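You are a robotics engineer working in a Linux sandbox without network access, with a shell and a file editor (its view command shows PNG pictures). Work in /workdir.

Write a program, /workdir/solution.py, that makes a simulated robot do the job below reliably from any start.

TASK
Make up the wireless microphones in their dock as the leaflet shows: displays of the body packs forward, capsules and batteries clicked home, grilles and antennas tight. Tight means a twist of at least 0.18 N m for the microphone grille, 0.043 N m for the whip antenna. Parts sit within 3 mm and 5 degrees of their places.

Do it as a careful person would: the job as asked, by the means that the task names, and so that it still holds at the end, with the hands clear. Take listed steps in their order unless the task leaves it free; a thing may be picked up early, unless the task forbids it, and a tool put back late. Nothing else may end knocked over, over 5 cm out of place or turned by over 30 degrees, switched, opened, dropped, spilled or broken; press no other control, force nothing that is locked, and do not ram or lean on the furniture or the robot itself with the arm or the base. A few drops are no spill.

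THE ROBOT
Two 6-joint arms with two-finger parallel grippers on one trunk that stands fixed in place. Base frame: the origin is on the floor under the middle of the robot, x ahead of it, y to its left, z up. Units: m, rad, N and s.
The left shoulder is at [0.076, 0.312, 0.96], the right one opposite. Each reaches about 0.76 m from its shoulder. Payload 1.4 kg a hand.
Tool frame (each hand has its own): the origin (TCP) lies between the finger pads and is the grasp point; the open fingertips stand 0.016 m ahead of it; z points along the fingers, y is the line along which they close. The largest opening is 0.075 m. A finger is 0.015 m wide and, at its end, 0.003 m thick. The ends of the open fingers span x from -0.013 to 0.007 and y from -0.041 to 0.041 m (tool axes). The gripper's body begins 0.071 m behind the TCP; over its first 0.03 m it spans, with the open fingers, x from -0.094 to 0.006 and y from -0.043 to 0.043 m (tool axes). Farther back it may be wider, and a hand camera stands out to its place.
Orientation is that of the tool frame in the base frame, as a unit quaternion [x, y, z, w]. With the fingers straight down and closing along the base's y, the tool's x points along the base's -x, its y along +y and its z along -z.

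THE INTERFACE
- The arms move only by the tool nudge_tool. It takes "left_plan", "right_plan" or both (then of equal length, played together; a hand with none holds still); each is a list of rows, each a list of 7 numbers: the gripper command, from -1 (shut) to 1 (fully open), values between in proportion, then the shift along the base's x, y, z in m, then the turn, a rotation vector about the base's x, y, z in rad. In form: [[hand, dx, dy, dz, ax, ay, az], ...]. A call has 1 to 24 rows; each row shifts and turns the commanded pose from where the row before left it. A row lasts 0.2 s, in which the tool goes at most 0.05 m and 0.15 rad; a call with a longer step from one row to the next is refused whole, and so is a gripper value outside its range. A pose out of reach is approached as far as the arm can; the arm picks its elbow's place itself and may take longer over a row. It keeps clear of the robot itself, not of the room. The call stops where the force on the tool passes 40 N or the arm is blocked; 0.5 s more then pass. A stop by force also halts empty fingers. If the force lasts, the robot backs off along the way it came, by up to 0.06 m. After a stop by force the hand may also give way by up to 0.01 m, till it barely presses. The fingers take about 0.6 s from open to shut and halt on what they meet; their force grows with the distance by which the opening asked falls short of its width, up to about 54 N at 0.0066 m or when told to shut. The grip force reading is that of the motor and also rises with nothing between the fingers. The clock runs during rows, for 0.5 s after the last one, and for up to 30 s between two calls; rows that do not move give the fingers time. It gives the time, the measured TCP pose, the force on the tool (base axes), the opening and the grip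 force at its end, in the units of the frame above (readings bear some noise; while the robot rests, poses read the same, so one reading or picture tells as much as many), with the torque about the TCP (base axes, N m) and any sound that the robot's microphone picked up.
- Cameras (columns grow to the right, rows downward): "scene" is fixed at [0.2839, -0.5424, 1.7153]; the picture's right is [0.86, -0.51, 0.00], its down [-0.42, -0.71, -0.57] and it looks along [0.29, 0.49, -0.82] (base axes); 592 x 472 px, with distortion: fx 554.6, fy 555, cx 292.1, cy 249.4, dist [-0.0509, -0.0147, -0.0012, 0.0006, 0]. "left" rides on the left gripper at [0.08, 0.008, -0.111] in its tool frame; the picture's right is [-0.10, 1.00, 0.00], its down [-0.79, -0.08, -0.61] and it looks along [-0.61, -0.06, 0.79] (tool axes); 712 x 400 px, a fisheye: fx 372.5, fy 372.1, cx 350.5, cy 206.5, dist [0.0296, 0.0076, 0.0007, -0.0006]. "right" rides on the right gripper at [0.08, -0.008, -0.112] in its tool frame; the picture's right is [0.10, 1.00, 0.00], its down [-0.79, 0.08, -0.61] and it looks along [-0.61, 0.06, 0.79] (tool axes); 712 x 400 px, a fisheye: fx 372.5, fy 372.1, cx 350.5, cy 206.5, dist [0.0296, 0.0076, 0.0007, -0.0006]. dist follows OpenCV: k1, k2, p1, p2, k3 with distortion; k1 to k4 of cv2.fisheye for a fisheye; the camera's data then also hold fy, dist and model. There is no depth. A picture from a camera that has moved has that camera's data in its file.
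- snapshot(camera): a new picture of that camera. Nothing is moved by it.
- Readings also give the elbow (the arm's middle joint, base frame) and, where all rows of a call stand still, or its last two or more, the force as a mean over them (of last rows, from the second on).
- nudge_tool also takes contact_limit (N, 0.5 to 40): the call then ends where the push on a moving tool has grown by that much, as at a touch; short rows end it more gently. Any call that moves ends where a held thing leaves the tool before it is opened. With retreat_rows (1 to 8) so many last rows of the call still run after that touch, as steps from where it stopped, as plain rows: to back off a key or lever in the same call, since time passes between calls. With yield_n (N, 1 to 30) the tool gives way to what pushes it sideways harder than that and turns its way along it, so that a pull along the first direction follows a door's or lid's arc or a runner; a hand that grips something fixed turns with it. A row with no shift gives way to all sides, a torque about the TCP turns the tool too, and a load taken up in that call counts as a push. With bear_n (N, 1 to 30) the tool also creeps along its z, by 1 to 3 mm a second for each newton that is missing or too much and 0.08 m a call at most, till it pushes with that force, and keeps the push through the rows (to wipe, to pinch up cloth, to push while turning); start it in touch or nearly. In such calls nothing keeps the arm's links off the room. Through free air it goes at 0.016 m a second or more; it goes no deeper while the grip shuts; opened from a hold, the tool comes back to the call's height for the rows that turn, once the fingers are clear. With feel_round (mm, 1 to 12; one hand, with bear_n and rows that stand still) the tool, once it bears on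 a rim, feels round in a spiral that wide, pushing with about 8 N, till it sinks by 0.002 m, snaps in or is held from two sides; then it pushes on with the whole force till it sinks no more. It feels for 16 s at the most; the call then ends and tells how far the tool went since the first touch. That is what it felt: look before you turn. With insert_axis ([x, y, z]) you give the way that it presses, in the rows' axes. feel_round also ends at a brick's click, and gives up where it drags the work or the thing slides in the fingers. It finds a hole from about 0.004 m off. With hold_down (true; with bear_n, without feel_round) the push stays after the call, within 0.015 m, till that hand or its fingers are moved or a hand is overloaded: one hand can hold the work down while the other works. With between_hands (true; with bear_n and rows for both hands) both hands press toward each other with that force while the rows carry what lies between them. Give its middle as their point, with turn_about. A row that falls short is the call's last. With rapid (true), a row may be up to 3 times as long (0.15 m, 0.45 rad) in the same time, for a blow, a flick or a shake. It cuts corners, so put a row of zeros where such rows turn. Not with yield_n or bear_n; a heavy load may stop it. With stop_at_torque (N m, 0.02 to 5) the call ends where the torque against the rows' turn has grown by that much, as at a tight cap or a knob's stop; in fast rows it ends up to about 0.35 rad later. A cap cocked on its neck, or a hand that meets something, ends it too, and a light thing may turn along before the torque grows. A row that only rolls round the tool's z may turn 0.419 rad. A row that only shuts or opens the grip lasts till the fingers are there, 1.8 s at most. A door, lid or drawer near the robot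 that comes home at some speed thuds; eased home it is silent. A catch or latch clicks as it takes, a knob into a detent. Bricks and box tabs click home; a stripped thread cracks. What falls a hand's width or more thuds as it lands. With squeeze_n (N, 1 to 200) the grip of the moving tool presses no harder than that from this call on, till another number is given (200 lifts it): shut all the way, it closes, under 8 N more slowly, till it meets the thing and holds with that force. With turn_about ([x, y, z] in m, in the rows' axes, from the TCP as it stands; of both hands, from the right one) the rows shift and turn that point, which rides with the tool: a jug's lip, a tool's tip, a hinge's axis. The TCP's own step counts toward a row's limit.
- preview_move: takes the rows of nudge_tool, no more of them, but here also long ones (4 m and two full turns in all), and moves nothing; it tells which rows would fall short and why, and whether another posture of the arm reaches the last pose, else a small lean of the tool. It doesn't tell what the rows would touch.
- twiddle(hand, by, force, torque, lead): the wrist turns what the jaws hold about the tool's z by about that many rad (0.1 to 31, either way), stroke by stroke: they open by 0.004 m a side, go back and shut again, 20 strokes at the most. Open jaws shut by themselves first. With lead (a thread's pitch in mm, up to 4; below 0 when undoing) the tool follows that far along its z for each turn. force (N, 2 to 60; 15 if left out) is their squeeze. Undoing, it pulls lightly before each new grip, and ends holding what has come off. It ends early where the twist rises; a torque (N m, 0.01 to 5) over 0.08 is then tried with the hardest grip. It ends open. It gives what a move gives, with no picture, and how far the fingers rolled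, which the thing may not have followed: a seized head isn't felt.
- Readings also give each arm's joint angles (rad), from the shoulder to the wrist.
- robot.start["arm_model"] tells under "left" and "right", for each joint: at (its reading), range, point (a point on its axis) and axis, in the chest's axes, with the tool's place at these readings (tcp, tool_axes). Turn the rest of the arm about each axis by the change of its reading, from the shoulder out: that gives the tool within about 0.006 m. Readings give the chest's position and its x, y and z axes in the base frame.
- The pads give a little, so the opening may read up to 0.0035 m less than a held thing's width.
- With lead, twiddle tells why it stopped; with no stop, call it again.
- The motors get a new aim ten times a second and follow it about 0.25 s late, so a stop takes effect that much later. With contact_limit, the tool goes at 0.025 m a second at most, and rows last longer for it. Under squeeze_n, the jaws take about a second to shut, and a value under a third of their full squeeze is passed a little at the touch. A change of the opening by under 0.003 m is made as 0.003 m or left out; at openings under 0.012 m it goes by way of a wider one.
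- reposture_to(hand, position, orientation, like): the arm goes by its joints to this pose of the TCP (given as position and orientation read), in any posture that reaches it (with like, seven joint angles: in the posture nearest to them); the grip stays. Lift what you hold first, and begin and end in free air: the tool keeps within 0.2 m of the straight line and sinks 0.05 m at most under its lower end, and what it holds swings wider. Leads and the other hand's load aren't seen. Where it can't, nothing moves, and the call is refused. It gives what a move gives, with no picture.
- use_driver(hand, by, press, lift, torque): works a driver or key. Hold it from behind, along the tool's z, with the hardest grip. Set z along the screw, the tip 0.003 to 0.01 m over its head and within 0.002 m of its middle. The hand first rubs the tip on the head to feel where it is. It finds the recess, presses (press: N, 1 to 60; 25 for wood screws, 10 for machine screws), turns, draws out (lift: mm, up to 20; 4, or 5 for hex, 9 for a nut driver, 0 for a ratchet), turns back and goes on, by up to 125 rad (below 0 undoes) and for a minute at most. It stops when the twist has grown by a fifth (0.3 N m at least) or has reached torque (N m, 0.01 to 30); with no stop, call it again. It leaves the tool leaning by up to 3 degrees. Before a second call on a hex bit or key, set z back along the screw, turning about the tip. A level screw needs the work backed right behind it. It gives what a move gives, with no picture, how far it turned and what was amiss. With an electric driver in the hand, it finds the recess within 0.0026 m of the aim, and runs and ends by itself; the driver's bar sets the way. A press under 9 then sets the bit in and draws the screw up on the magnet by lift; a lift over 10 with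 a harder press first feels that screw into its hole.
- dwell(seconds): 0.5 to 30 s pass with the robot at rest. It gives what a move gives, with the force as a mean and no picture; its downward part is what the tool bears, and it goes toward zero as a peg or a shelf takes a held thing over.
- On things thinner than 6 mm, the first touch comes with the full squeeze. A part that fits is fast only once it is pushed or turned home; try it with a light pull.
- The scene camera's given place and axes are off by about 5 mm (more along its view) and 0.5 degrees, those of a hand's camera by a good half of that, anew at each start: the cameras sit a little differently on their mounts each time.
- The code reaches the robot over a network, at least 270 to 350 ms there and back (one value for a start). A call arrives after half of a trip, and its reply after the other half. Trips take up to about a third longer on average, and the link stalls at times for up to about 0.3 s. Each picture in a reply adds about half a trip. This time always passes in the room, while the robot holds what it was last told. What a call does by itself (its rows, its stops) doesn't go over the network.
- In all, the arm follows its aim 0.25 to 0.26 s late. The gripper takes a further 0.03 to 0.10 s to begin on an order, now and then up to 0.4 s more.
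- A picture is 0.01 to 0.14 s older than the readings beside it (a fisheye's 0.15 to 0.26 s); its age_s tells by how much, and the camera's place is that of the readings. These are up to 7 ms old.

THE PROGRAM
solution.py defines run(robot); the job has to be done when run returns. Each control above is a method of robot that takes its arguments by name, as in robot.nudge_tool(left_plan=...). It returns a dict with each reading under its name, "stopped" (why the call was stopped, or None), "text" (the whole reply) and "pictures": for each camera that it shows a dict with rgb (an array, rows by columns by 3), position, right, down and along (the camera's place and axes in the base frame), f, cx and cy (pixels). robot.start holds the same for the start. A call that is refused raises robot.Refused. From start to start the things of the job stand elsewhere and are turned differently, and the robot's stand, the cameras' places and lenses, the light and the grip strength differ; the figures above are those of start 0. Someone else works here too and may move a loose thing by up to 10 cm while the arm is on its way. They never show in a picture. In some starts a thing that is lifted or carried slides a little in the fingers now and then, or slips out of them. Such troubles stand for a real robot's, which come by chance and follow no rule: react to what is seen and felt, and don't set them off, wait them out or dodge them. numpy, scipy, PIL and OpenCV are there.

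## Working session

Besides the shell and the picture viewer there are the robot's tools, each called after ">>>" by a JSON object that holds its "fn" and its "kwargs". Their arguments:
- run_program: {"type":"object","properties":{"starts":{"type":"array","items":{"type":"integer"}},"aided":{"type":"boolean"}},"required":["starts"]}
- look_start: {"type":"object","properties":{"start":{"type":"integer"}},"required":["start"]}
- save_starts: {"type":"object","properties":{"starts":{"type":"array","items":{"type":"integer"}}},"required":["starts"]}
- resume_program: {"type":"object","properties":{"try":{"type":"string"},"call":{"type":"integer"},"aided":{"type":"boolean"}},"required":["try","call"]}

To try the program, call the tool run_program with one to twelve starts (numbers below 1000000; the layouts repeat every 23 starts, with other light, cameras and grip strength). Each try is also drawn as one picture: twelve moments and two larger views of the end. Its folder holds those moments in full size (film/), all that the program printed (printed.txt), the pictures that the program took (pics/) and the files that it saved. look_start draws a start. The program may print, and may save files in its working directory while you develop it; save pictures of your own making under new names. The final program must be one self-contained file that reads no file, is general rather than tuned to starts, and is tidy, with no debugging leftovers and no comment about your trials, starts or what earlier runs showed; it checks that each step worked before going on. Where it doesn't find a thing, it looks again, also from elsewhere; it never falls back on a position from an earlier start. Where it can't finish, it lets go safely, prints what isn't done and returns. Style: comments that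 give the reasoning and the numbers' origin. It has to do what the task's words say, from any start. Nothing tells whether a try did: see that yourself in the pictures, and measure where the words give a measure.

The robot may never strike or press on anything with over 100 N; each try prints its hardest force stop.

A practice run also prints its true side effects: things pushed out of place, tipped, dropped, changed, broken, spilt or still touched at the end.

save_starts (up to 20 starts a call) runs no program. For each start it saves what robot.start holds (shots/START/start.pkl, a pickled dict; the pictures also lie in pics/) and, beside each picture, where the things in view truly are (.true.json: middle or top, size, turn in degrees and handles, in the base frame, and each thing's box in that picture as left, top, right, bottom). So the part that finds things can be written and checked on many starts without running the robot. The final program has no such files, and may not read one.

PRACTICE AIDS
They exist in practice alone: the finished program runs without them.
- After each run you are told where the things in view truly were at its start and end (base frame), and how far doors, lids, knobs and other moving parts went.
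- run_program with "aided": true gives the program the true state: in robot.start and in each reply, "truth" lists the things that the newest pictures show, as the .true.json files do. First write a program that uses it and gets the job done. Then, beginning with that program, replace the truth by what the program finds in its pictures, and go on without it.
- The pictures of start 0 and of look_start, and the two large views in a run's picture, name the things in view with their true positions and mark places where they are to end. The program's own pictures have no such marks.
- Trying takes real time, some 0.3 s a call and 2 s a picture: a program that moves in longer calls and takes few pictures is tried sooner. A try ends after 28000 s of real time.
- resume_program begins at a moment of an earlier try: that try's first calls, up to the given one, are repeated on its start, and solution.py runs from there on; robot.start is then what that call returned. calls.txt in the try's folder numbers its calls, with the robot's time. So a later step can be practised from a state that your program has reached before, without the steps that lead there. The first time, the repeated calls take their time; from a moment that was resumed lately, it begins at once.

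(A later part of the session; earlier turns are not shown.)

```bash
cd /workdir && cat src/e_sight.py
```

```text
# ----------------------------------------------------------------------------
# What lies where, as seen
# ----------------------------------------------------------------------------
# The robot's shelf, column and mast, measured in the scene pictures.
TRUNK = Shape('trunk', [brick((-80, 160), (-470, 470), (850, 900), HAND_COLOUR), tube(90, 0, 860, HAND_COLOUR),
                        tube(35, 900, 1500, HAND_COLOUR, at=(-20, 0))])
# The leaflet is an A3 card that leans back by 28 degrees over a flat foot; its face looks along -y.
PAPER = (200, 197, 188)
LEAFLET = Shape('leaflet', [Solid([(x, y + back, z) for x in (-210, 210) for y, z in ((0, 0), (140, 263)) for back in (0, 2)],
                                  PAPER, tapered=True), brick((-210, 210), (0, 193), (0, 1), PAPER)], mottled=True)
LARGE = [LEAFLET, DOCK, HOLDER]
STOCK = LARGE + [RED_RING, BLUE_RING, BLACK_PACK, BEIGE_PACK] + 2 * [HANDLE, CAPSULE, GRILLE, ANTENNA, BATTERY]

RESTING = spread_of((1.0, 1.0, 0.05), (0.05, 0.05, 1.0))  # on the table: free only to slide and turn
REACH, CELL = 0.82, 0.01
CELLS = np.stack(np.meshgrid(np.arange(0, 1.2, CELL), np.arange(-1, 1, CELL), TABLE_Z), -1)[:, :, 0]


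class Thing(Frame):
    def __init__(self, estimate, shape):
        super().__init__(estimate, None, np.eye(4), RESTING, shape)
        self.name, self.seat = shape.name, None
        self.freedom, self.pivot = RESTING, None
        self.grain = np.inf  # of the last picture in which its colours were matched
        self.fell = False

    def rest_on(self, parent, local, freedom, pivot=None):
        """Set the pose, with the spread by which the thing can move there."""
        self.freedom, self.pivot = freedom, pivot
        self.put(parent, local, freedom, pivot)

    def shake(self, share):
        self.loosen(share * self.freedom, self.pivot)

    def rides_on(self, frame):
        return self.parent is frame or (isinstance(self.parent, Thing) and self.parent.rides_on(frame))

    @property
    def loose(self):
        return self.parent is None or self.parent.shape is HOLDER

    @property
    def middle(self):
        return place(self.T, self.shape.centre)


class Sight:
    def __init__(self, robot):
        self.robot, self.estimate, self.rng = robot, Estimate(), np.random.default_rng(0)
        self.arms = [Arm(robot, side, self.estimate) for side in BASE]
        self.arms[0].partner, self.arms[1].partner = self.arms[::-1]
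        self.fingers = {arm: [Frame(self.estimate, arm, np.eye(4), spread_of(0.2, 0.1), f) for f in FINGERS]
                        for arm in self.arms}
        self.scene = Frame(self.estimate, None, camera_pose(robot.start['pictures']['scene']), spread_of(6, 0.5))
        self.things, self.lost = [], [Thing(self.estimate, shape) for shape in STOCK]
        self.bare = np.zeros(CELLS.shape[:2], bool)  # cells of the table that were seen with nothing on them

    def all(self, shape):
        return [thing for thing in self.things if thing.shape is shape]

    def forget(self, thing):
        self.things.remove(thing)
        self.lost.append(thing)

    def in_view(self, view, thing):
        corners = thing.shape.centre + thing.shape.size / 2 * np.array([[0, 0, 0], *np.eye(3), *-np.eye(3)])
        return view.shows(view.project(place(thing.T, corners))).any()

    def look(self, arm=None):
        """Take a picture with an arm's camera, else the scene camera, and bring all that is known up to date.

        Gives (edge length, share found) for each thing in view.
        """
        name, camera = (arm.side, arm.camera) if arm else ('scene', self.scene)
        picture = self.robot.snapshot(camera=name)['pictures'][name]
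        if arm:
            arm.set_read(camera_pose(picture) @ inverse(arm.mount))  # the same reading with more digits
            for frame, sign in zip(self.fingers[arm], (-1, 1)):
                frame.put(arm, shift(0, sign * arm.width / 2, 0), spread_of((0.2, 0.6, 0.2), 0.1))
        view = self.view = View(picture, camera.T)
        canvas, things = Canvas(view), [thing for thing in self.things if self.in_view(view, thing)]
        for thing in things:
            thing.shake(0.12)
        if not self.register(canvas, camera, things):
            return {}
        seen = self.fit(view, camera, things + self.fingers.get(arm, []))
        self.chart(canvas)
        # Edges only polish a pose. Colours tell where a thing has gone, or which way round it lies,
        # so they are asked again when its edges fit poorly or it shows far larger than before.
        doubted = [t for t in things if t.loose and seen[t][0] > 5
                   and (seen[t][1] < 0.6 or view.grain(t.middle) < 0.85 * t.grain)]
        if (doubted or self.lost) and self.bare.sum() > 100:
            seen.update(self.fit(view, camera, self.find(canvas, camera, doubted, seen)))
        return {thing: seen[thing] for thing in self.things if thing in seen}

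    def pin(self, view, camera, thing, pixel, noise):
        """Take it that a thing's middle is seen at this pixel."""
        view.T = camera.T
        H = view.rates(thing.middle[None])[0] @ (thing.rates() - camera.rates())
        self.estimate.observe(H, H @ self.estimate.x + pixel - view.project(thing.middle), [noise] * 2)
        view.T = camera.T

    def register(self, canvas, camera, things):
        """Where the picture may be off by more than edges can bridge, first bring the things onto their colours.

        Such errors are mostly the camera's, so they shift all things together in a few ways. These are searched.
        Gives whether the picture can be used: one that shows only scraps of what is known would fit anywhere.
        """
        view, seeing = canvas.view, camera.rates()
        things = [t for t in things if not t.rides_on(camera.parent or camera) and view.shows(view.project(t.middle))]
        if not things:
            return True
        values, vectors = np.linalg.eigh(self.estimate.cov)
        twists = [(t.rates() - seeing) @ vectors * np.sqrt(np.maximum(values, 0)) for t in things]
        middles = np.array([t.middle for t in things])
        ways, sizes, modes = np.linalg.svd(np.vstack(view.rates(middles) @ twists), full_matrices=False)
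        if sizes[0] < 5 * np.sqrt(len(things)):
            return True
        self.hide_robot(canvas, camera)
        dabs = [[a[0] for a in canvas.dabs(t.shape, t.T[None], 60)[:3]] + [swatches(t.shape)[3][:60]] for t in things]
        points, area, distance, tints = map(np.concatenate, zip(*dabs))
        pixels, owner = view.project(points), np.repeat(np.arange(len(things)), 60)
        shifts = view.rates(points) @ (twists @ modes[:6].T)[owner]
        area *= render(view.eye, unit(points - view.eye), [(t.shape, t.T) for t in things])[2] == owner
        # Small things pin a picture as well as large ones do.
        area /= np.sqrt(np.bincount(owner, area) + 50)[owner]
        mottled = np.array([t.shape.mottled for t in things])[owner]
        tries, best = self.rng.normal(size=(1500, shifts.shape[2])), None
        for step in (0.5, 0.3, 0.15, 0.08, 0.04):
            at, in_picture = canvas.under(pixels + np.einsum('ndk,tk->tnd', shifts, tries))
            shown = area * in_picture * (distance < canvas.depth[at])
            gains = shown * canvas.gain(at, misfit(canvas.tints[at], tints), mottled)
            order = np.argsort(0.5 * np.sum(tries ** 2, 1) - gains.sum(1))
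            best, gains, shown = tries[order[0]], gains[order[0]], shown[order[0]]
            tries = np.vstack([best, np.repeat(tries[order[:20]], 25, 0) + step * self.rng.normal(size=(500, len(best)))])
        matched = np.bincount(owner, gains) > 0.3 * np.bincount(owner, area) + 0.1
        print('   register %.0f of %.0f, %d of %d, doubt %.0f' % (gains.sum(), shown.sum(), matched.sum(), len(things), sizes[0] / np.sqrt(len(things))))  # DEV
        if gains.sum() < max(0.4 * shown.sum(), 2 * sizes[0] / np.sqrt(len(things))):
            return False
        pixels = view.project(middles) + (ways[:, :6] * sizes[:6] @ best).reshape(-1, 2)
        for k in np.nonzero(matched)[0]:
            self.pin(view, camera, things[k], pixels[k], 3 + 0.1 * things[k].shape.radius / view.grain(middles[k]))
        return True

    def screens(self, view, frames):
        """All the other bodies that may hide these frames."""
        screens = [(t.shape, t.T) for t in self.things if t not in frames and self.in_view(view, t)] + [(TRUNK, np.eye(4))]
        for arm in self.arms:
            screens += arm.bodies()[:1] if self.fingers[arm][0] in frames else arm.bodies()
        return screens

    def fit(self, view, camera, frames):
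        """Fit the estimate to the picture's edges.

        A thing that fits poorly may have been nudged or caught on a wrong edge, so it gets a second try with
        more play. Whatever still isn't where it should be is left out, and the rest fitted again.
        """
        estimate, seen, retried = self.estimate, {}, False
        start, screens = estimate.x.copy(), self.screens(view, frames)
        while frames:
            cov, length, agreed = fit_edges(view, camera, frames, screens)
            seen.update(zip(frames, zip(length, agreed)))
            poor = [f for f in frames if isinstance(f, Thing) and seen[f][0] > 15 and seen[f][1] < 0.6]
            wrong = [f for f in frames if seen[f][0] > 0 and seen[f][1] < 0.45]
            if not wrong and (retried or not poor):
                estimate.cov = cov
                break
            estimate.x = start.copy()
            if poor and not retried:
                for thing in poor:
                    thing.shake(2.5)
            else:
                screens += [(f.shape, f.T) for f in wrong]
                frames = [f for f in frames if f not in wrong]
            retried = True
        view.T = camera.T
        return seen

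    def chart(self, canvas):
        """Note the cells of the table that show its colour."""
        at, in_picture = canvas.under(canvas.view.project(CELLS))
        green = (in_picture & (canvas.table[at] < 4)).astype(np.uint8)
        self.bare |= cv2.morphologyEx(green, cv2.MORPH_OPEN, np.ones((4, 4))) > 0

    def hide_robot(self, canvas, camera):
        if canvas.depth.min() > 0:
            for arm in self.arms:
                own = arm.camera is camera
                hand = [canvas.covered(*body)[0] for body in arm.bodies()]
                links = [canvas.within(centre, radius + 0.01) for centre, radius in zip(*arm.balls(arm.q))]
                canvas.blank(np.concatenate(hand + links[9 * own:]), 8)
            canvas.blank(canvas.covered(TRUNK, np.eye(4))[0], 6)

    def guesses(self, canvas, thing, outline):
        """Likely poses of a thing, as (odds, pose, parent). One that isn't lost is sought only round its place."""
        shape, near = thing.shape, np.inf if thing in self.lost else thing.shape.radius

        def allowed(xy):
            reached = np.hypot(xy[:, 0], np.abs(xy[:, 1]) - 0.3) < REACH + 2 * shape.radius
            return reached & inside(outline, xy, -0.05) & (np.linalg.norm(xy - thing.middle[:2], axis=1) < near)

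        rests = [(1.0, rest) for rest in RESTS.get(shape, [UPRIGHT])]
        rests += [(1.0 if thing.fell else 0.8, rest) for rest in FALLS.get(shape, []) if thing.fell or shape is BATTERY]
        guesses = [(odds, T, None) for odds, rest in rests for T in canvas.search(shape, rest, allowed, self.rng)]
        for holder in self.all(HOLDER) if shape is ANTENNA else []:
            holes = holder.T @ ANTENNA_HOLES
            guesses += [(1.5, T, holder) for T in holes[allowed(holes[:, :2, 3])]]
        return guesses

    def offers(self, canvas, thing, guesses):
        """The guesses that the colours bear out, with their evidence."""
        shape, offers = thing.shape, []
        ratings = canvas.rate(shape, np.reshape([T for _, T, _ in guesses], (-1, 4, 4)))
        for (odds, T, parent), rating in zip(guesses, map(Rating._make, zip(*ratings))):
            # Much of the tall leaflet stands against the floor, where nothing can be told.
            if (rating.shown > (0.25 if shape is LEAFLET else 0.5) and rating.match > (0.45 if shape.mottled else 0.6)
                    and rating.evidence > max(0.2 * rating.size, 10)):
                offers.append((odds * rating.evidence, odds, T, parent))
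        return sorted(offers, key=lambda offer: -offer[0])

    def polish(self, canvas, thing, offers):
        """Of these offers and some turned versions, the one whose edges and colours agree best: (pose, parent) or None."""
        shape, view, results = thing.shape, canvas.view, []
        screens = self.screens(view, [thing])
        for _, odds, T, parent in offers:
            middle = place(T, shape.centre)
            upright = shape in ROUND and T[2, 2] ** 2 > 0.9
            for angle in [0] if upright else [0, np.pi] + [k * np.pi + a for k in (0, 1) for a in (-0.4, 0.4)] * (shape not in ROUND):
                estimate = Estimate()
                play = spread_of(0.4, 0.7) if parent else RESTING * 4 + np.array([1, 1, 0, 0, 0, 0]) * 0.02 * shape.radius
                trial = Frame(estimate, None, shift(middle) @ rot_z(angle) @ shift(-middle) @ T, play, shape)
                _, _, agreed = fit_edges(view, Frame(estimate, None, view.T, np.zeros(6)), [trial], screens)
                if agreed[0] > 0.55 and canvas.stands_free(shape, trial.T) > 0.7:
                    results.append((odds * agreed[0] * canvas.rate(shape, trial.T[None]).evidence[0], trial.T, parent))
        return max(results, key=lambda result: result[0])[1:] if results else None

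    def find(self, canvas, camera, doubted, seen):
        """Look for lost and doubted things. Gives those that got a new pose.

        The thing with most evidence goes first and takes its pixels from the others.
        """
        view, outline, found = canvas.view, CELLS[self.bare][:, :2], []
        self.hide_robot(canvas, camera)
        canvas.keep_to(outline)
        for thing in self.things:
            if thing not in doubted:
                canvas.paint(thing.shape, thing.T)
        for thing in list(doubted):
            rating = canvas.rate(thing.shape, thing.T[None])
            if rating.shown < 0.5:
                doubted.remove(thing)
                canvas.paint(thing.shape, thing.T)
            elif rating.bare > 0.5 or (rating.shown > 0.8 and seen[thing][1] < 0.4):
                doubted.remove(thing)
                self.forget(thing)
        for large in (True, False):
            sought = {t: self.guesses(canvas, t, outline) for t in doubted + self.lost if (t.shape in LARGE) == large}
            while sought := {t: guesses for t, guesses in sought.items() if guesses}:
                offers = {t: self.offers(canvas, t, guesses) for t, guesses in sought.items()}
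                thing = max(offers, key=lambda t: offers[t][0][0] if offers[t] else 0)
                if not offers[thing]:
                    break
                best = [offer for offer in offers[thing][:3] if offer[0] > 0.7 * offers[thing][0][0]]
                fine = thing in doubted and seen[thing][1] > 0.7 and same_pose(thing.shape, best[0][2], thing.T)
                result = (thing.T, thing.parent) if fine else self.polish(canvas, thing, best)
                if result is None:
                    sought[thing] = [guess for guess in sought[thing] if not any(guess[1] is offer[2] for offer in best)]
                    continue
                if not (thing in doubted and seen[thing][1] > 0.6 and same_pose(thing.shape, result[0], thing.T)):
                    self.settle(view, camera, thing, *result)
                    found.append(thing)
                thing.grain = view.grain(thing.middle)
                canvas.paint(thing.shape, thing.T)
                del sought[thing]
        return found

    def settle(self, view, camera, thing, T, parent):
        if thing in self.lost:
            self.lost.remove(thing)
            self.things.append(thing)
        if parent:
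            thing.rest_on(parent, inverse(parent.T) @ T, spread_of(0.4, 0.7), np.zeros(3))
        else:
            thing.rest_on(None, T, RESTING)
            thing.loosen(spread_of((200, 200, 0), (0, 0, 3)))
            self.pin(view, camera, thing, view.project(thing.middle), 1.5)
```

```bash
cd /workdir && cat src/a_geometry.py src/b_shapes.py
```

```text
from collections import namedtuple
from functools import cache, cached_property
from itertools import islice, product

import cv2
import numpy as np
from scipy.spatial import ConvexHull
from scipy.spatial.transform import Rotation

# ----------------------------------------------------------------------------
# Poses: 4 x 4 matrices, or stacks of them
# ----------------------------------------------------------------------------
MM = 0.001
DEG = np.pi / 180
UP = np.array([0.0, 0.0, 1.0])


def shift(*xyz):
    p = np.asarray(xyz[0], float) if len(xyz) == 1 else np.stack(np.broadcast_arrays(*xyz), -1)
    T = np.zeros(p.shape[:-1] + (4, 4)) + np.eye(4)
    T[..., :3, 3] = p
    return T


def turn(axis, angle):
    angle = np.asarray(angle, float)
    i, j = (axis + 1) % 3, (axis + 2) % 3
    T = np.zeros(angle.shape + (4, 4)) + np.eye(4)
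    T[..., i, i] = T[..., j, j] = np.cos(angle)
    T[..., j, i] = np.sin(angle)
    T[..., i, j] = -np.sin(angle)
    return T


def rot_x(angle):
    return turn(0, angle)


def rot_y(angle):
    return turn(1, angle)


def rot_z(angle):
    return turn(2, angle)


def pose(R, p):
    T = shift(p)
    T[..., :3, :3] = R
    return T


def inverse(T):
    R = np.swapaxes(T[..., :3, :3], -1, -2)
    return pose(R, -(R @ T[..., :3, 3:])[..., 0])


def place(T, points):
    return np.asarray(points, float) @ np.swapaxes(T[..., :3, :3], -1, -2) + (
        T[..., None, :3, 3] if T.ndim > 2 else T[:3, 3])


def unit(v):
    v = np.asarray(v, float)
    return v / (np.linalg.norm(v, axis=-1, keepdims=True) + 1e-12)


def small_move(d):
    """The pose of a shift d[:3] and a rotation vector d[3:]."""
    return pose(Rotation.from_rotvec(d[3:]).as_matrix(), d[:3])


def gap(A, B):
    """Shift and rotation vector, in base axes, that lead from pose B to pose A."""
    return np.r_[A[:3, 3] - B[:3, 3], Rotation.from_matrix(A[:3, :3] @ B[:3, :3].T).as_rotvec()]


def moved(T, d):
    """T after a shift and a turn about its own origin, both in base axes."""
    return pose(Rotation.from_rotvec(d[3:]).as_matrix() @ T[:3, :3], T[:3, 3] + d[:3])


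def wrap(angle):
    return (angle + np.pi) % (2 * np.pi) - np.pi


def inside(outline, xy, margin=0.0):
    """Whether points lie that far within the convex hull of an outline's points."""
    sides = ConvexHull(outline).equations
    return (xy @ sides[:, :2].T + sides[:, 2]).max(-1) < -margin


def angle_between(a, b):
    return np.arccos(np.clip(np.sum(unit(a) * unit(b), -1), -1, 1))


# ----------------------------------------------------------------------------
# The arm. The numbers are those of robot.start["arm_model"]: a turntable,
# three parallel joints (shoulder, elbow, pitch), a sideways joint and a roll.
# ----------------------------------------------------------------------------
BASE = {'left': np.array([0.06, 0.3, 0.96]), 'right': np.array([0.06, -0.3, 0.96])}
SHOULDER_OUT, UPPER_ARM, FOREARM, WRIST_LINK = 0.02, 0.264, 0.2522, 0.0738
ELBOW_BEND = 0.2402
TCP_FROM_WRIST = np.array([0.044, 0.0, 0.1665])
JOINT_LOW = np.array([-2.5, -1.536, ELBOW_BEND, -1.536, -1.536, -2.059])
JOINT_HIGH = np.array([2.5, 2.059, 3.054, 1.536, 1.536, 2.059])
DOWN = np.diag([-1.0, 1.0, -1.0, 1.0])


def joints_for(side, T):
    """Joint angles for tool poses. Out of reach, the elbow reads below its range."""
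    R = T[..., :3, :3]
    w = T[..., :3, 3] - R @ TCP_FROM_WRIST - BASE[side]
    heading = np.arctan2(w[..., 1], w[..., 0])
    R = rot_z(-heading)[..., :3, :3] @ R
    sideways = np.arcsin(np.clip(R[..., 1, 2], -1, 1))
    pitch = np.arctan2(R[..., 0, 2], R[..., 2, 2]) % (2 * np.pi)
    roll = np.arctan2(R[..., 1, 0], R[..., 1, 1])
    r = np.hypot(w[..., 0], w[..., 1]) - SHOULDER_OUT - WRIST_LINK * np.sin(pitch)
    z = w[..., 2] - WRIST_LINK * np.cos(pitch)
    cos = (r * r + z * z - UPPER_ARM ** 2 - FOREARM ** 2) / (2 * UPPER_ARM * FOREARM)
    bend = np.arccos(np.clip(cos, -1, 1))
    shoulder = np.arctan2(r, z) - np.arctan2(FOREARM * np.sin(bend), UPPER_ARM + FOREARM * np.cos(bend))
    elbow = bend + ELBOW_BEND - np.maximum(cos - 1, 0)
    return np.stack([heading, shoulder, elbow, pitch - shoulder - elbow, sideways, roll], -1)


def arm_frames(side, q):
    """Frames at the shoulder, elbow, pitch joint, wrist centre and TCP."""
    q = np.moveaxis(np.asarray(q, float), -1, 0)
    shoulder = shift(BASE[side]) @ rot_z(q[0]) @ shift(SHOULDER_OUT, 0, 0) @ rot_y(q[1])
    elbow = shoulder @ shift(0, 0, UPPER_ARM) @ rot_y(q[2] - ELBOW_BEND)
    pitch = elbow @ shift(0, 0, FOREARM) @ rot_y(q[3] + ELBOW_BEND)
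    wrist = pitch @ shift(0, 0, WRIST_LINK) @ rot_x(-q[4])
    return shoulder, elbow, pitch, wrist, wrist @ rot_z(q[5]) @ shift(TCP_FROM_WRIST)


def tool_at(side, q):
    return arm_frames(side, q)[-1]


def jacobian(side, q):
    """Shift and turn of the tool, in base axes, for each joint."""
    shoulder, elbow, pitch, wrist, tool = arm_frames(side, q)
    axes = np.array([UP, shoulder[:3, 1], elbow[:3, 1], pitch[:3, 1], -wrist[:3, 0], wrist[:3, 2]])
    points = np.array([BASE[side]] + [f[:3, 3] for f in (shoulder, elbow, pitch, wrist, wrist)])
    return np.vstack([np.cross(axes, tool[:3, 3] - points).T, axes.T])


def joint_room(q):
    """How far the nearest joint is from the end of its range."""
    return np.minimum(q - JOINT_LOW, JOINT_HIGH - q).min(-1)


def leaning(heading, tilt):
    """The tool with level jaws, tilted from straight down toward that heading."""
    return rot_z(heading) @ rot_y(-np.asarray(tilt)) @ DOWN


# ----------------------------------------------------------------------------
# Shapes: convex solids, given in mm, that serve both to predict what a camera
# sees and to keep the hands clear of things
# ----------------------------------------------------------------------------
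class Solid:
    """A convex solid. `trust` weighs its edges in a fit; a `flat` one is only a print on another.

    Only on large pale things do the `creases` between two faces show well enough to be used. The colour of
    a `vague` one can't be relied on: bright metal mirrors the table, and holes and thin rods show what is behind.
    """

    def __init__(self, corners, colour, rounding=(0, 0), trust=1.0, flat=False, creases=False, tapered=False, vague=False):
        corners = np.asarray(corners, float) * MM
        hull = ConvexHull(corners)
        face, planes = np.full(len(hull.equations), -1), []
        for i, plane in enumerate(hull.equations):
            if face[i] < 0:
                face[(hull.equations[:, :3] @ plane[:3] > 1 - 1e-7) & (face < 0)] = len(planes)
                planes.append(plane)
        planes = np.array(planes)
        self.normals, self.offsets = planes[:, :3], -planes[:, 3]
        edges = np.array([(*np.delete(hull.simplices[i], k), face[i], face[j])
                          for i in range(len(face)) for k, j in enumerate(hull.neighbors[i])
                          if face[i] < face[j]])
        self.ends, self.faces = corners[edges[:, :2]], edges[:, 2:]
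        self.sharp = np.prod(self.normals[self.faces], 1).sum(1) < 0.5
        self.corners, self.triangles = corners, corners[hull.simplices]
        self.centre = (corners.max(0) + corners.min(0)) / 2
        self.half = corners.max(0) - self.centre
        self.radius = np.linalg.norm(corners - self.centre, axis=1).max()
        self.rounding, self.tapered, self.vague = np.array(rounding) * MM, tapered, vague
        self.colour, self.trust, self.flat, self.creases = np.array(colour, float), trust, flat, creases

    def hits(self, origin, rays):
        """Which rays meet the solid, how far off, and on which face."""
        to_centre = self.centre - origin
        along = rays @ to_centre
        near = np.nonzero((to_centre @ to_centre - along ** 2 < self.radius ** 2) & (along > -self.radius))[0]
        slope = rays[near] @ self.normals.T
        slope[np.abs(slope) < 1e-12] = 1e-12
        reach = (self.offsets - self.normals @ origin) / slope
        entry = np.where(slope < 0, reach, -np.inf)
        face = entry.argmax(1)
        first = entry[np.arange(len(near)), face]
        met = (first > 0) & (first < np.where(slope > 0, reach, np.inf).min(1))
        return near[met], first[met], face[met]

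    def outline(self, eye):
        a, b = (self.normals @ eye > self.offsets)[self.faces].T
        return self.ends[(a != b) | (a & b & self.sharp & self.creases)]

    def distance(self, points):
        """Signed distance to the solid's bounding box, rounded in plan and all over; if `tapered`, to its faces too."""
        in_plan, all_over = self.rounding
        d = np.abs(points - self.centre) - self.half + all_over
        x, y = d[..., 0] + in_plan, d[..., 1] + in_plan
        r = np.hypot(np.maximum(x, 0), np.maximum(y, 0)) + np.minimum(np.maximum(x, y), 0) - in_plan
        z = d[..., 2]
        boxed = np.hypot(np.maximum(r, 0), np.maximum(z, 0)) + np.minimum(np.maximum(r, z), 0) - all_over
        return np.maximum(boxed, (points @ self.normals.T - self.offsets).max(-1)) if self.tapered else boxed


def loop(half_x, half_y, corner, z, at=(0, 0), steps=6):
    a = (np.arange(4 * steps) + 0.5) * np.pi / (2 * steps)
    r = corner / np.sqrt(np.cos(np.pi / (4 * steps)))  # the polygon straddles the true arc
    return np.c_[at[0] + np.sign(np.cos(a)) * (half_x - corner) + r * np.cos(a),
                 at[1] + np.sign(np.sin(a)) * (half_y - corner) + r * np.sin(a), np.full(4 * steps, z)]


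def lathe(profile, colour, at=(0, 0), **options):
    options.setdefault('rounding', (max(r for r, _ in profile), 0))
    return Solid(np.vstack([loop(r, r, r, z, at) for r, z in profile]), colour, **options)


def tube(radius, z0, z1, colour, **options):
    return lathe([(radius, z0), (radius, z1)], colour, **options)


def block(half_x, half_y, corner, z0, z1, colour, **options):
    corners = [loop(half_x, half_y, corner, z, steps=3) for z in (z0, z1)]
    return Solid(np.vstack(corners), colour, (corner, 0), **options)


def brick(xs, ys, zs, colour, **options):
    return Solid([(x, y, z) for x in xs for y in ys for z in zs], colour, **options)


def spot(radius, z, colour, **options):
    return tube(radius, z - 0.05, z + 0.05, colour, flat=True, **options)


def patch(xs, ys, z, colour, **options):
    return brick(xs, ys, (z - 0.05, z + 0.05), colour, flat=True, **options)


def skin(solids, spacing):
    """Points spread over the solids; `spacing` gives their distance at each place."""
    rng = np.random.default_rng(0)
    triangles = np.vstack([s.triangles for s in solids if not s.flat])
    area = np.linalg.norm(np.cross(triangles[:, 1] - triangles[:, 0], triangles[:, 2] - triangles[:, 0]), axis=1)
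    picked = triangles[rng.choice(len(area), 3000, p=area / area.sum())]
    edges = np.vstack([s.ends[s.sharp] for s in solids if not s.flat])
    along = np.linspace(0.1, 0.9, 9)[:, None, None]
    pool = np.vstack([triangles.reshape(-1, 3), (edges[:, 0] * along + edges[:, 1] * (1 - along)).reshape(-1, 3),
                      np.einsum('nk,nkd->nd', rng.dirichlet(np.ones(3), len(picked)), picked)])
    points = []
    while len(pool):
        points.append(pool[0])
        pool = pool[np.linalg.norm(pool - pool[0], axis=1) > spacing(pool[0])]
    return np.array(points)


class Shape:
    """A `mottled` shape shows many other colours besides those of its solids."""

    def __init__(self, name, solids, mottled=False):
        self.name, self.solids, self.mottled = name, solids, mottled
        low = np.min([s.centre - s.half for s in solids], 0)
        high = np.max([s.centre + s.half for s in solids], 0)
        self.centre, self.size = (low + high) / 2, high - low
        self.radius = max(np.linalg.norm(s.centre - self.centre) + s.radius for s in solids)
        self.skin = skin(solids, lambda p: max(6 * MM, self.radius / 8))

    def distance(self, points):
        return np.min([s.distance(points) for s in self.solids if not s.flat], 0)


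# Sizes and colours are measured from close pictures of the parts. Each part's frame has its origin in
# the middle of its foot and z up its length, as it stands when assembled.
TABLE_Z = 0.742
TABLE_COLOUR = np.array([130.0, 165.0, 139.0])
GOLD, HOLE, BLACK = (165, 140, 58), (42, 43, 45), (38, 39, 36)
SOCKETS, POCKETS, DOCK_TOP = ((-122, 8), (-46, 8)), ((30, 8), (112, 8)), 46

# The label strip lies along the dock's -y side; its coloured squares tell the channels apart. The lit
# walls of the holes blur their rims, so these count for little.
DOCK = Shape('dock', [block(161.8, 49.6, 10, 0, DOCK_TOP, (166, 171, 175), creases=True),
                      patch((-152, 152), (-45.3, -21.5), DOCK_TOP, (75, 75, 77))]
             + [spot(16, DOCK_TOP, HOLE, at=at, trust=0.2) for at in SOCKETS]
             + [patch((x - 33.5, x + 33.5), (y - 12.5, y + 16.4), DOCK_TOP, HOLE, trust=0.2) for x, y in POCKETS]
             + [patch((x + 9.2, x + 21.5), (-40.5, -26.3), DOCK_TOP + 0.1, colour)
                for x, colour in ((-122, (195, 72, 67)), (-46, (70, 118, 195)), (112, (212, 197, 169)))])
HOLDER = Shape('holder', [block(84.3, 28.2, 4, 0, 15.7, (208, 208, 203), creases=True)], mottled=True)
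HANDLE = Shape('handle', [lathe([(14.3, 0), (14.9, 0.6), (17.1, 135)], (70, 73, 73)),
                          lathe([(12.5, 135), (12.5, 154), (11, 156)], (155, 160, 155)), tube(4.6, 156, 163, GOLD)])
RED_RING = Shape('red ring', [tube(17.7, 0, 11.8, (205, 75, 62)), spot(13.5, 11.8, (90, 80, 62), trust=0.5, vague=True)])
BLUE_RING = Shape('blue ring', [tube(17.7, 0, 11.8, (68, 118, 200)), spot(13.5, 11.8, (58, 85, 95), trust=0.5, vague=True)])
CAPSULE = Shape('capsule', [lathe([(9.6, 0), (10.3, 0.7), (10.3, 7.8)], (50, 53, 49)),
                            lathe([(10.2, 7.8), (10.2, 24.3), (8.9, 26)], GOLD), spot(8.4, 26, (125, 130, 110), trust=0.5, vague=True)])
GRILLE = Shape('grille', [lathe([(17.5, 13), (20.6, 17), (23, 23), (23.6, 31), (23.1, 39), (21, 46), (15.3, 52), (4, 56)],
                                (62, 65, 69), rounding=(7, 16)), tube(17.3, 0, 13, (82, 102, 87), trust=0.3, vague=True)])
ANTENNA = Shape('antenna', [lathe([(6.55, 8), (6.55, 35), (2.7, 44)], BLACK, tapered=True),
                            tube(2, 44, 84, BLACK, vague=True), tube(2.8, 84, 90, BLACK, vague=True),
                            tube(6.4, 0, 8, (140, 155, 148), trust=0.4, vague=True)])
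BATTERY = Shape('battery', [block(18.1, 7.1, 2, 0, 48.4, (215, 215, 211)), block(18.1, 7.1, 2, 48.4, 61.6, (230, 108, 70))])


def body_pack(name, colour):
    """The display is on the -y face and the belt clip on the +y face."""
    return Shape(name, [block(32, 11.9, 4.3, 0, 81.1, colour), tube(2.8, 81.1, 88.3, GOLD, at=(22, 0)),
                        patch((-27, 9.4), (-7.2, 7.2), 81.1, np.multiply(colour, 0.4)),
                        brick((-21.3, 21.3), (-12, -11.9), (56.7, 74.2), (122, 138, 108), flat=True),
                        brick((-11.1, 11.1), (11.9, 15.7), (2, 68), (110, 132, 116), trust=0.5, vague=True)])


BLACK_PACK, BEIGE_PACK = body_pack('black pack', (50, 56, 52)), body_pack('beige pack', (192, 174, 128))

# The gripper, in the tool frame. A finger's y counts from its pad.
HAND_COLOUR = (38, 38, 38)


def finger(sign):
    def section(z, back, inner, outer):
        return [(x, sign * y, z) for x in (6.5, back) for y in (inner, outer)]
    tip, kink = section(16.5, -3.5, 0, 2.5), section(-8, -22.5, 1, 8)
    root = section(-49, -54, 4.4, 25) + section(-60, -62, 4.8, 25)
    slide = brick((-94, 5 if sign > 0 else -45), (-sign * 5, sign * 25), (-72, -60), HAND_COLOUR, trust=0)
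    rack = brick((-20, 5) if sign > 0 else (-94, -70), (-sign * 44, -sign * 5), (-72, -60), HAND_COLOUR, trust=0)
    return Shape('finger', [Solid(tip + kink, HAND_COLOUR), Solid(kink + root, HAND_COLOUR, trust=0), slide, rack])


FINGERS = [finger(-1), finger(1)]
PALM = Shape('palm', [brick((-94, 6), (-45, 45), (-101, -72), HAND_COLOUR, trust=0)])
FINGER_SKINS = [skin(f.solids, lambda p: 4 * MM + 0.14 * np.linalg.norm(p)) for f in FINGERS]
PALM_SKIN = skin(PALM.solids, lambda p: 18 * MM)


def lying(height_mm, rise=0.0, spin=0.0):
    """A part on its side with its top along x and its axis so high at its foot."""
    return shift(0, 0, height_mm * MM) @ rot_y(np.pi / 2 - rise) @ rot_z(spin)


def upside_down(shape):
    return shift(0, 0, shape.size[2]) @ rot_x(np.pi)


# How each part may safely be put down (the handle's taper lifts its top a little), and how else it may
# come to lie when it falls.
UPRIGHT = np.eye(4)
RESTS = {HANDLE: [lying(15, 2 / 135)], CAPSULE: [lying(10), UPRIGHT], ANTENNA: [lying(6.4)],
         BATTERY: [lying(7, 0, np.pi / 2)]}
FALLEN_PACK = [lying(12, 0, np.pi / 2), lying(15.7, 0, -np.pi / 2), lying(32), lying(32, 0, np.pi)]
FALLS = {CAPSULE: [upside_down(CAPSULE)], GRILLE: [lying(17, 0.2)], BLACK_PACK: FALLEN_PACK, BEIGE_PACK: FALLEN_PACK,
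         BATTERY: [UPRIGHT, upside_down(BATTERY), lying(18.1)]}
ROUND = (HANDLE, RED_RING, BLUE_RING, CAPSULE, GRILLE, ANTENNA)
ANTENNA_HOLES = shift(np.array([-62, -22, 22, 62]) * MM, 0, 4 * MM)  # in the holder, whichever way round it is


def same_pose(shape, A, B):
    """Whether two poses of a shape are about the same, but for its symmetry."""
    across = angle_between(A[:3, 0], B[:3, 0])
    across = 0 if shape in ROUND else min(across, np.pi - across) if shape in (BATTERY, HOLDER) else across
    return (np.linalg.norm(place(A, shape.centre) - place(B, shape.centre)) < 3 * MM + 0.2 * shape.radius
            and max(across, angle_between(A[:3, 2], B[:3, 2])) < 25 * DEG)


def resting(shape, rest, xy, heading):
    """The pose of a part that rests in this way with its middle over a point of the table."""
    middle, xy = place(rest, shape.centre), np.asarray(xy)
    return shift(xy[..., 0], xy[..., 1], TABLE_Z) @ rot_z(heading) @ shift(-middle[0], -middle[1], 0) @ rest
```

```bash
cd /workdir && cat src/d_arm.py src/e_world.py
```

```text
# ----------------------------------------------------------------------------
# An arm: where it truly is, and how to bring it to a true pose
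# ----------------------------------------------------------------------------
WIDEST = 0.075
STIFFNESS = np.array([80.0, 80.0, 80.0, 10.0, 10.0, 10.0])  # N m / rad
HAND_MASS_AT = np.array([-0.04, 0.0, -0.11])
PLAY = spread_of(0.5, 0.1)  # what the arm's error model leaves unexplained


class Trouble(Exception):
    """A step didn't go as planned; look again and start it anew."""


def levers(side, q, at=HAND_MASS_AT):
    """The torque on each joint per newton that bears down at a point of the tool."""
    shoulder, elbow, pitch, wrist, tool = arm_frames(side, q)
    point = tool[..., :3, :3] @ at + tool[..., :3, 3]
    joints = ((shoulder, 1, 1), (elbow, 1, 1), (pitch, 1, 1), (wrist, 0, -1), (wrist, 2, 1))
    torques = [sign * np.sum(f[..., :3, axis] * np.cross(UP, point - f[..., :3, 3]), -1) for f, axis, sign in joints]
    return np.stack([0 * torques[0]] + torques, -1)


class Lag:
    """How far each joint comes to rest from its command (rad), learnt from every free move.

    Weight that the motors don't allow for pulls it one way; friction, which grows with the load on the
    joint, holds it back either way. The first guesses come from moving each joint to and fro.
    """
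    PASSING = np.array([1.0, 2.5, 2.5, 2.5, 1.5, 1.5]) * MM
    SCATTER = np.array([1.0, 2.5, 2.5, 3.0, 2.0, 2.0]) * MM  # joints stick and slip

    def __init__(self, side):
        self.side, self.estimate = side, Estimate()
        add = lambda spread, mean=0: self.estimate.add(np.array(spread) * MM, np.array(mean) * MM)
        self.fixed, self.droop = add([1, 5, 6, 4, 2, 1], [0, -5, 2, -1, 0, 0]), add([0, 15, 20, 40, 40, 40])
        self.rub = add([1, 2, 2, 2, 1.2, 1.2], [3.5, 6, 4, 4, 4, 4.5])
        self.rub_loaded = add([0, 5, 6, 15, 15, 10], [0, 18, 6, 20, 10, 0])
        self.passing, self.weight = self.estimate.add(self.PASSING), add([0])

    def rates(self, q, lean):
        H, lever = np.zeros((6, len(self.estimate.x))), levers(self.side, q)
        H[:, self.fixed] = H[:, self.passing] = np.eye(6)
        H[:, self.droop], H[:, self.rub], H[:, self.rub_loaded] = np.diag(lever), np.diag(lean), np.diag(lean * abs(lever))
        H[:, self.weight] = (jacobian(self.side, q)[2] / STIFFNESS)[:, None]
        return H

    def at(self, q, lean):
        return self.rates(q, lean) @ self.estimate.x

    def learn(self, q, lean, lag, travelled):
        self.estimate.fade(self.passing, np.exp(-0.1 - travelled / 0.3), self.PASSING)
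        self.estimate.observe(self.rates(q, lean), lag, self.SCATTER)

    def carry(self, newtons):
        self.estimate.reset(self.weight, [0.6 * newtons], newtons)


class Arm:
    """Also a frame of the estimate: the tool as it truly lies.

    The readings come from the motors. Against pictures, the true tool follows from them to about half a
    millimetre with a shifted and tilted base, an offset and some backlash in each joint, and a sag
    that grows with the torque on it. The means and spreads below are those found so; the filter
    learns the rest from each picture.
    """

    shape = None

    def __init__(self, robot, side, estimate):
        self.robot, self.side, self.estimate = robot, side, estimate
        self.base = Frame(estimate, None, shift(BASE[side]) @ rot_y(-0.015), spread_of((10, 6, 5), (0.3, 0.4, 0.4)))
        self.offset = estimate.add(np.array([10, 10, 10, 45, 40, 35]) * MM)
        self.backlash = estimate.add(np.full(6, 0.6 * MM), np.array([-2.1, -0.4, 0, 0, -1.0, -0.8]) * MM)
        self.sag = estimate.add(np.array([0, 8, 15, 25, 30, 5]) * MM, np.array([0, 23, 0, 60, 105, 0]) * MM)
        self.tip = estimate.add(spread_of(1.0, 0.2))
        self.play = estimate.add(PLAY)
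        self.lean, self.lag = np.zeros(6), Lag(side)
        self.grip, self.load, self.q, self.partner, self.heard = 1.0, None, None, None, ''
        self.take(robot.start)
        self.home = self.goal = self.command = self.q
        self.aim, self.aim_unsure = self.read, False
        self.lens = robot.start['pictures'][side]
        self.mount = inverse(self.read) @ camera_pose(self.lens)
        self.camera = Frame(estimate, self, self.mount, spread_of(2.5, 0.35))

    def take(self, reply):
        """Note the readings of a reply."""
        side = self.side
        angles, mirror = reply[side + '_joint angles'], 1 if side == 'left' else -1
        self.angles = np.array([-mirror * angles[0], angles[1], angles[3], angles[4],
                                mirror * (angles[5] - np.pi / 2), -mirror * angles[6]])
        self.width = reply[side + '_width']
        self.force = np.array(reply[side + '_contact_force'])
        self.torque = np.array(reply[side + '_wrist_torque'])
        self.set_read(pose(Rotation.from_quat(reply[side + '_orientation']).as_matrix(), reply[side + '_position']))

    def set_read(self, read):
        """Joint angles from both kinds of reading: the pose alone fixes a stretched elbow poorly."""
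        J = jacobian(self.side, self.angles)
        weight = np.array([1 / 0.1] * 3 + [1 / 0.5] * 3) ** 2
        miss = gap(read, tool_at(self.side, self.angles))
        q = self.angles + np.linalg.solve(J.T @ (J * weight[:, None]) + np.eye(6) / 2.0 ** 2, J.T @ (weight * miss))
        if self.q is not None:
            self.estimate.fade(self.play, np.exp(-np.linalg.norm(q - self.q) / 0.4), PLAY)
        self.read, self.q = read, q

    def bend(self, q):
        x = self.estimate.x
        return x[self.offset] + x[self.backlash] * self.lean + x[self.sag] * levers(self.side, q)

    def ends(self):
        x = self.estimate.x
        return self.base.T @ shift(-BASE[self.side]), small_move(x[self.tip] + x[self.play])

    def tool(self, q):
        """The true tool pose at these joint readings."""
        base, tip = self.ends()
        return base @ tool_at(self.side, q + self.bend(q)) @ tip

    def joints(self, T):
        """The joint readings at which the tool truly has this pose."""
        base, tip = self.ends()
        q = joints_for(self.side, inverse(base) @ T @ inverse(tip))
        stretched = q[..., 2] < ELBOW_BEND
        q = q - self.bend(q)
        q[..., 2] -= stretched
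        return q

    @property
    def T(self):
        return self.tool(self.q)

    def rates(self):
        T = self.T
        J = adjoint(np.eye(3), T[:3, 3]) @ jacobian(self.side, self.q)
        A = self.base.rates()
        A[:, self.offset], A[:, self.backlash], A[:, self.sag] = J, J * self.lean, J * levers(self.side, self.q)
        A[:, self.tip] = A[:, self.play] = adjoint(T[:3, :3], T[:3, 3])
        return A

    def row_to(self, command):
        """Rows that bring the robot's aim to these joint angles."""
        self.command = np.clip(command, JOINT_LOW + 0.004, JOINT_HIGH - 0.004)
        target = tool_at(self.side, self.command)
        step, self.aim = gap(target, self.aim), target
        parts = int(max(np.linalg.norm(step[:3]) / 0.049, np.linalg.norm(step[3:]) / 0.149)) + 1
        return [[self.grip, *(step / parts)]] * parts

    def jacobian_at(self, point, q=None):
        """How a point that rides with the tool shifts for each joint."""
        q = self.q if q is None else q
        J = jacobian(self.side, q)
        return J[:3] + np.cross(J[3:].T, point - self.tool(q)[:3, 3]).T

    def rows(self, path, speed=1.0, push=None):
        """Rows that lead the joints along a path, each commanded ahead by its friction lag.

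        `push` is (force, point) or one such for each waypoint: the joints are commanded so far beyond
        the path that their springs add up to just that force there, without a sideways share.
        """
        if joint_room(np.asarray(path)).min() < -0.02:
            raise Trouble('a pose is out of reach of the %s arm' % self.side)
        rows, at, turned_at = [], self.q, self.q.copy()
        threshold = np.array([1.0, 2.0, 3.0, 3.0, 2.0, 3.0]) * MM
        pushes = push if isinstance(push, list) else [push] * len(path)
        for q, push in zip(path, pushes):
            step = gap(tool_at(self.side, q), tool_at(self.side, at))
            count = max(np.linalg.norm(step[:3]) / 0.04, np.linalg.norm(step[3:]) / 0.12, np.abs(q - at).max() / 0.12)
            for k in np.linspace(0, 1, int(count / speed) + 2)[1:]:
                now = at + k * (q - at)
                flip = (np.abs(now - turned_at) > threshold) & (np.sign(now - turned_at) != self.lean)
                self.lean = np.where(flip, np.sign(now - turned_at), self.lean)
                turned_at = np.where((now - turned_at) * self.lean > 0, now, turned_at)
                spring = 0 if push is None else push[0] @ self.jacobian_at(push[1], now) / STIFFNESS
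                rows += self.row_to(now + self.lag.at(now, self.lean) + spring)
            at = q
        self.goal = at
        return rows

    def lose_aim(self):
        """The robot has changed its aim by itself. Take it to be what would hold the arm where it is."""
        self.goal, self.command = self.q, self.q + self.lag.at(self.q, self.lean)
        self.aim, self.aim_unsure = tool_at(self.side, self.command), True

    def play_rows(self, rows, **options):
        for first in range(0, len(rows), 24):
            reply = self.robot.nudge_tool(**{self.side + '_plan': rows[first:first + 24]}, **options)
            self.take(reply)
            self.partner.take(reply)
            self.heard += reply.get('heard') or ''
            if reply['stopped']:
                self.lose_aim()
                raise Trouble('the %s arm was stopped: %s' % (self.side, reply['stopped']))

    def follow(self, path, speed=1.0, push=None, free=True, rest=0):
        """Go along a path of joint readings. After a move in free air, learn from where it ended."""
        start = self.q
        self.play_rows(self.rows(path, speed, push) + [[self.grip] + [0.0] * 6] * rest)
        if not free:
            return
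        surprise = self.command - self.q - self.lag.at(self.q, self.lean)
        if self.aim_unsure:
            self.lose_aim()
            self.aim_unsure = False
        elif np.abs(surprise).max() > 0.06 or np.linalg.norm(jacobian(self.side, self.q)[:3] @ surprise) > 0.016:
            # Friction explains a third of that at most: the arm has met something, or the robot held it back.
            self.lose_aim()
            raise Trouble('the %s arm did not get where it was sent' % self.side)
        else:
            self.lag.learn(self.q, self.lean, self.command - self.q, np.linalg.norm(self.q - start))

    def allow_for_strain(self):
        """Under a light push, the links bend by a millimetre or two more than the motors read."""
        self.estimate.loosen(self.play, spread_of(1.0, 0.3))

    def trim(self, change):
        """Move only some joints. The others' commands stay, so friction holds them just where they are."""
        lean, self.lean = self.lean, np.where(change != 0, np.sign(change), self.lean)
        slack = self.lag.at(self.q, self.lean) - self.lag.at(self.q, lean)
        half = self.row_to(self.command + slack)
        self.play_rows(half + self.row_to(self.command + change))
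        self.goal = self.q

    def line(self, T, start=None):
        """Joint readings along a straight line of the tool to a true pose."""
        start = self.tool(self.goal) if start is None else start
        step = gap(T, start)
        count = int(max(np.linalg.norm(step[:3]) / 0.012, np.linalg.norm(step[3:]) / 0.06)) + 1
        return self.joints(np.array([moved(start, step * k / count) for k in range(1, count + 1)]))

    def go(self, T, speed=0.4, within=None, point=(0, 0, 0)):
        """Go straight to a true pose; then correct till a point of the tool is `within` that of its place."""
        self.follow(self.line(T), speed)
        for _ in range(4 if within else 0):
            miss = place(T, point) - place(self.T, point)
            if max(np.hypot(*miss[:2]), abs(miss[2])) < within and np.abs(gap(T, self.T)[3:]).max() < DEG:
                break
            self.follow([self.joints(T)])

    def open_to(self, width):
        self.grip = float(np.clip(2 * width / WIDEST - 1, -1, 1))
        self.play_rows([[self.grip] + [0.0] * 6])

    def shut(self, squeeze):
        self.grip = -1.0
        self.play_rows([[self.grip] + [0.0] * 6] * 3, squeeze_n=squeeze)

    def bodies(self, q=None, width=None):
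        """The hand as the cameras see it."""
        T, width = self.tool(self.q if q is None else q), self.width if width is None else width
        return [(PALM, T)] + [(shape, T @ shift(0, sign * width / 2, 0)) for shape, sign in zip(FINGERS, (-1, 1))]

    def balls(self, q):
        """Centres and radii of balls that enclose the camera, its strut, the gripper's motor and the links."""
        base, tip = self.ends()
        shoulder, elbow, pitch, wrist, tool = (base @ f for f in arm_frames(self.side, q + self.bend(q)))
        camera = self.mount[:3, 3]
        on_tool = [camera - 0.006 * self.mount[:3, 2]] + [(x, camera[1], -0.112) for x in (0.02, 0.04, 0.06)]
        on_tool += [(-0.044, 0, z) for z in (-0.11, -0.14)]
        centres = [place(tool @ tip, on_tool), place(wrist, [(0, 0, 0)]), place(pitch, [(0, 0, 0), (0, 0, 0.037)]),
                   place(elbow, [(0, 0, z) for z in np.linspace(0, FOREARM, 7)[:-1]]),
                   place(shoulder, [(0, 0, z) for z in np.linspace(0, UPPER_ARM, 5)[:-1]])]
        radii = [0.02] + [0.012] * 3 + [0.036] * 2 + [0.045] * 3 + [0.06] * 10
        return np.concatenate(centres, -2), np.array(radii)


# ----------------------------------------------------------------------------
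# How much room a posture leaves, and ways between postures
# ----------------------------------------------------------------------------
class World(Sight):
    def room(self, arm, q, opening, loaded=False, instead=None, low=False, partner=None):
        """The least distance between arm and surroundings at each posture of a stack.

        With `loaded`, what the hand holds has to stay clear too; `instead` maps things to the poses that
        they will have by then, or to None; `partner` is the other arm's posture and opening by then.
        With `low`, nearness to the table counts less: fingertips that brush it do no harm.
        """
        T, instead = arm.tool(q), instead or {}
        opening = np.broadcast_to(opening, len(q))[:, None, None] / 2 * np.array([0, 1, 0])
        carried = [t for t in self.things if t.rides_on(arm)]
        rigid = np.vstack([PALM_SKIN] + [place(inverse(arm.T) @ t.T, t.shape.skin) for t in carried if loaded])
        hand = np.concatenate([FINGER_SKINS[0] - opening, FINGER_SKINS[1] + opening, rigid + 0 * opening], 1)
        centres, radii = arm.balls(q)
        # Far from the TCP the skin's points lie wider apart and the pose is less sure.
        thick = np.r_[np.clip(0.06 * np.linalg.norm(hand[0], axis=1) - 0.001, 0, 0.005), radii]
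        points = np.concatenate([hand @ T[:, :3, :3].swapaxes(1, 2) + T[:, None, :3, 3], centres], 1)
        far = 0.03
        distance = points[..., 2] - TABLE_Z - thick
        distance = np.minimum((distance - 0.7 * MM) * 3 if low else distance, far)
        bodies = [(t.shape, instead.get(t, t.T)) for t in self.things if t not in carried]
        partner = partner or (arm.partner.q, arm.partner.width)
        bodies += arm.partner.bodies(*partner) + [(TRUNK, np.eye(4))]
        reach = thick + far
        for shape, at in bodies:
            if at is None:
                continue
            middle, half = place(at, shape.centre), np.abs(at[:3, :3]) @ shape.size / 2
            near = np.abs(points[..., 2] - middle[2]) < half[2] + reach
            if shape is TRUNK:
                near[:, -4:] = False  # the upper arm stands on it
            for axis in (0, 1):
                near &= np.abs(points[..., axis] - middle[axis]) < half[axis] + reach
            if near.any():
                apart = shape.distance(place(inverse(at), points[near])) - thick[np.nonzero(near)[1]]
                distance[near] = np.minimum(distance[near], apart)
        theirs, their_radii = arm.partner.balls(partner[0])
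        sparse = np.r_[np.arange(0, hand.shape[1], 8), hand.shape[1] + np.arange(len(radii))]
        apart = np.linalg.norm(points[:, sparse, None] - theirs, axis=-1) - their_radii - thick[sparse, None]
        return np.minimum(distance.min(1), apart.min((1, 2)) - 0.005)

    def ways_out(self, arm, q):
        """Straight moves of the tool from a posture that don't take it nearer to anything, the roomiest first."""
        T, ways = arm.tool(q), []
        here = self.room(arm, q[None], arm.width, loaded=True)[0]
        back, inward = -T[:3, 2], unit((BASE[arm.side] - T[:3, 3]) * [1, 1, 0])
        for direction in (UP, back, inward, back + UP, inward + UP, np.cross(UP, inward), np.cross(inward, UP)):
            for length in (0.05, 0.1):
                path = arm.line(shift(length * unit(direction)) @ T, T)
                if joint_room(path).min() > 0.02:
                    room = self.room(arm, path, arm.width, loaded=True)
                    if room.min() > min(here - 0.002, 0.01):
                        ways.append((room[-1] + room.min() - 0.03 * length, list(path)))
        return [path for _, path in sorted(ways, key=lambda way: -way[0])]

    def link(self, arm, ends, margin, attempts):
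        """Waypoints from one posture to another that keep a margin from everything, or None."""
        at_ends = self.room(arm, ends, arm.width, loaded=True)

        def clear(a, b):
            path = a + np.linspace(0, 1, int(np.abs(b - a).max() / 0.025) + 2)[:, None] * (b - a)
            # Near its ends a path can't be asked for more room than they have.
            away = np.abs(path[:, None] - ends).max(2)
            wanted = np.minimum(margin, (at_ends - 0.002 + 0.08 * away).min(1))
            return all(np.all(self.room(arm, path[k::4], arm.width, loaded=True) >= wanted[k::4])
                       for k in (2, 0, 1, 3) if len(path) > k)

        def raised(q, lift, scatter):
            """Shoulder back and wrist up: the hand rises and comes nearer."""
            q = q + lift * np.array([0, -1.0, 0.35, 0, 0, 0]) + scatter * self.rng.normal(size=6)
            return np.clip(q, JOINT_LOW + 0.15, JOINT_HIGH - 0.15)

        if clear(*ends):
            return [ends[1]]
        for attempt in range(attempts):
            lift, scatter = (0.12 * (attempt + 1), 0) if attempt < 6 else (self.rng.uniform(0.05, 0.9), 0.008 * attempt)
            for vias in ([raised(ends.mean(0), lift, scatter)], [raised(q, lift, scatter) for q in ends]):
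                stops = [ends[0], *vias, ends[1]]
                if all(clear(a, b) for a, b in zip(stops, stops[1:])):
                    return stops[1:]
        return None

    def route(self, arm, goal):
        """Waypoints in joint space from where the arm is to a goal, or None. Tight ends are left in a straight line."""
        start = arm.goal
        direct = self.link(arm, np.array([start, goal]), 0.025, 6)
        if direct:
            return direct
        outs, ins = ([[q] + path for path in self.ways_out(arm, q)[:2] + [[]]] for q in (start, goal))
        for margin, attempts in ((0.025, 6), (0.02, 30), (0.008, 30)):
            for out, back in product(outs, ins):
                middle = self.link(arm, np.array([out[-1], back[-1]]), margin, attempts)
                if middle:
                    return out[1:] + middle + back[-2::-1]
        return None

    def viewpoints(self, arm, points, cost):
        """Postures from which the arm's camera sees all the points, the cheapest first.

        `cost` rates (azimuth of the camera from the points, its elevation, its distance).
        """
        azimuth, elevation, distance, aside, roll = (a.ravel() for a in np.meshgrid(
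            np.arange(0, 360, 15) * DEG, np.array([5, 20, 35, 50, 65, 80]) * DEG, (0.13, 0.16, 0.2, 0.25, 0.31, 0.4),
            np.array([-25, 0, 25]) * DEG, np.array([-80, -40, 0, 40, 80]) * DEG))
        # The fingers fill the picture's lower half, so the points are put 14 degrees above its middle.
        cameras = (shift(np.mean(points, 0)) @ leaning(azimuth + np.pi, np.pi / 2 - elevation) @ shift(0, 0, -distance)
                   @ rot_z(np.pi / 2 + roll) @ rot_y(aside) @ rot_x(-14 * DEG))
        q = arm.joints(cameras @ inverse(arm.camera.local))
        total = cost(azimuth, elevation, distance) + strain(q) + 0.5 * np.abs(aside)
        order = np.argsort(total)[:min(np.isfinite(total).sum(), 600)]
        centres, radii = arm.partner.balls(arm.partner.q)
        others = arm.partner.bodies() + [(t.shape, t.T) for t in self.things]
        for batch in (order[k:k + 30] for k in range(0, len(order), 30)):
            for k in batch[self.room(arm, q[batch], arm.width) > 0.02]:
                view = View(arm.lens, cameras[k])
                pixels, away = view.project(points), np.linalg.norm(points - view.eye, axis=1)
                depth = render(view.eye, unit(points - view.eye), others + arm.bodies(q[k]))[0]
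                sight = view.eye + np.linspace(0, 1, 30)[:, None, None] * (points - view.eye)
                if (view.shows(pixels, 25).all() and (depth > away - 0.035).all()
                        and (np.linalg.norm(sight[:, :, None] - centres, axis=-1) > radii).all()):
                    yield q[k]
```

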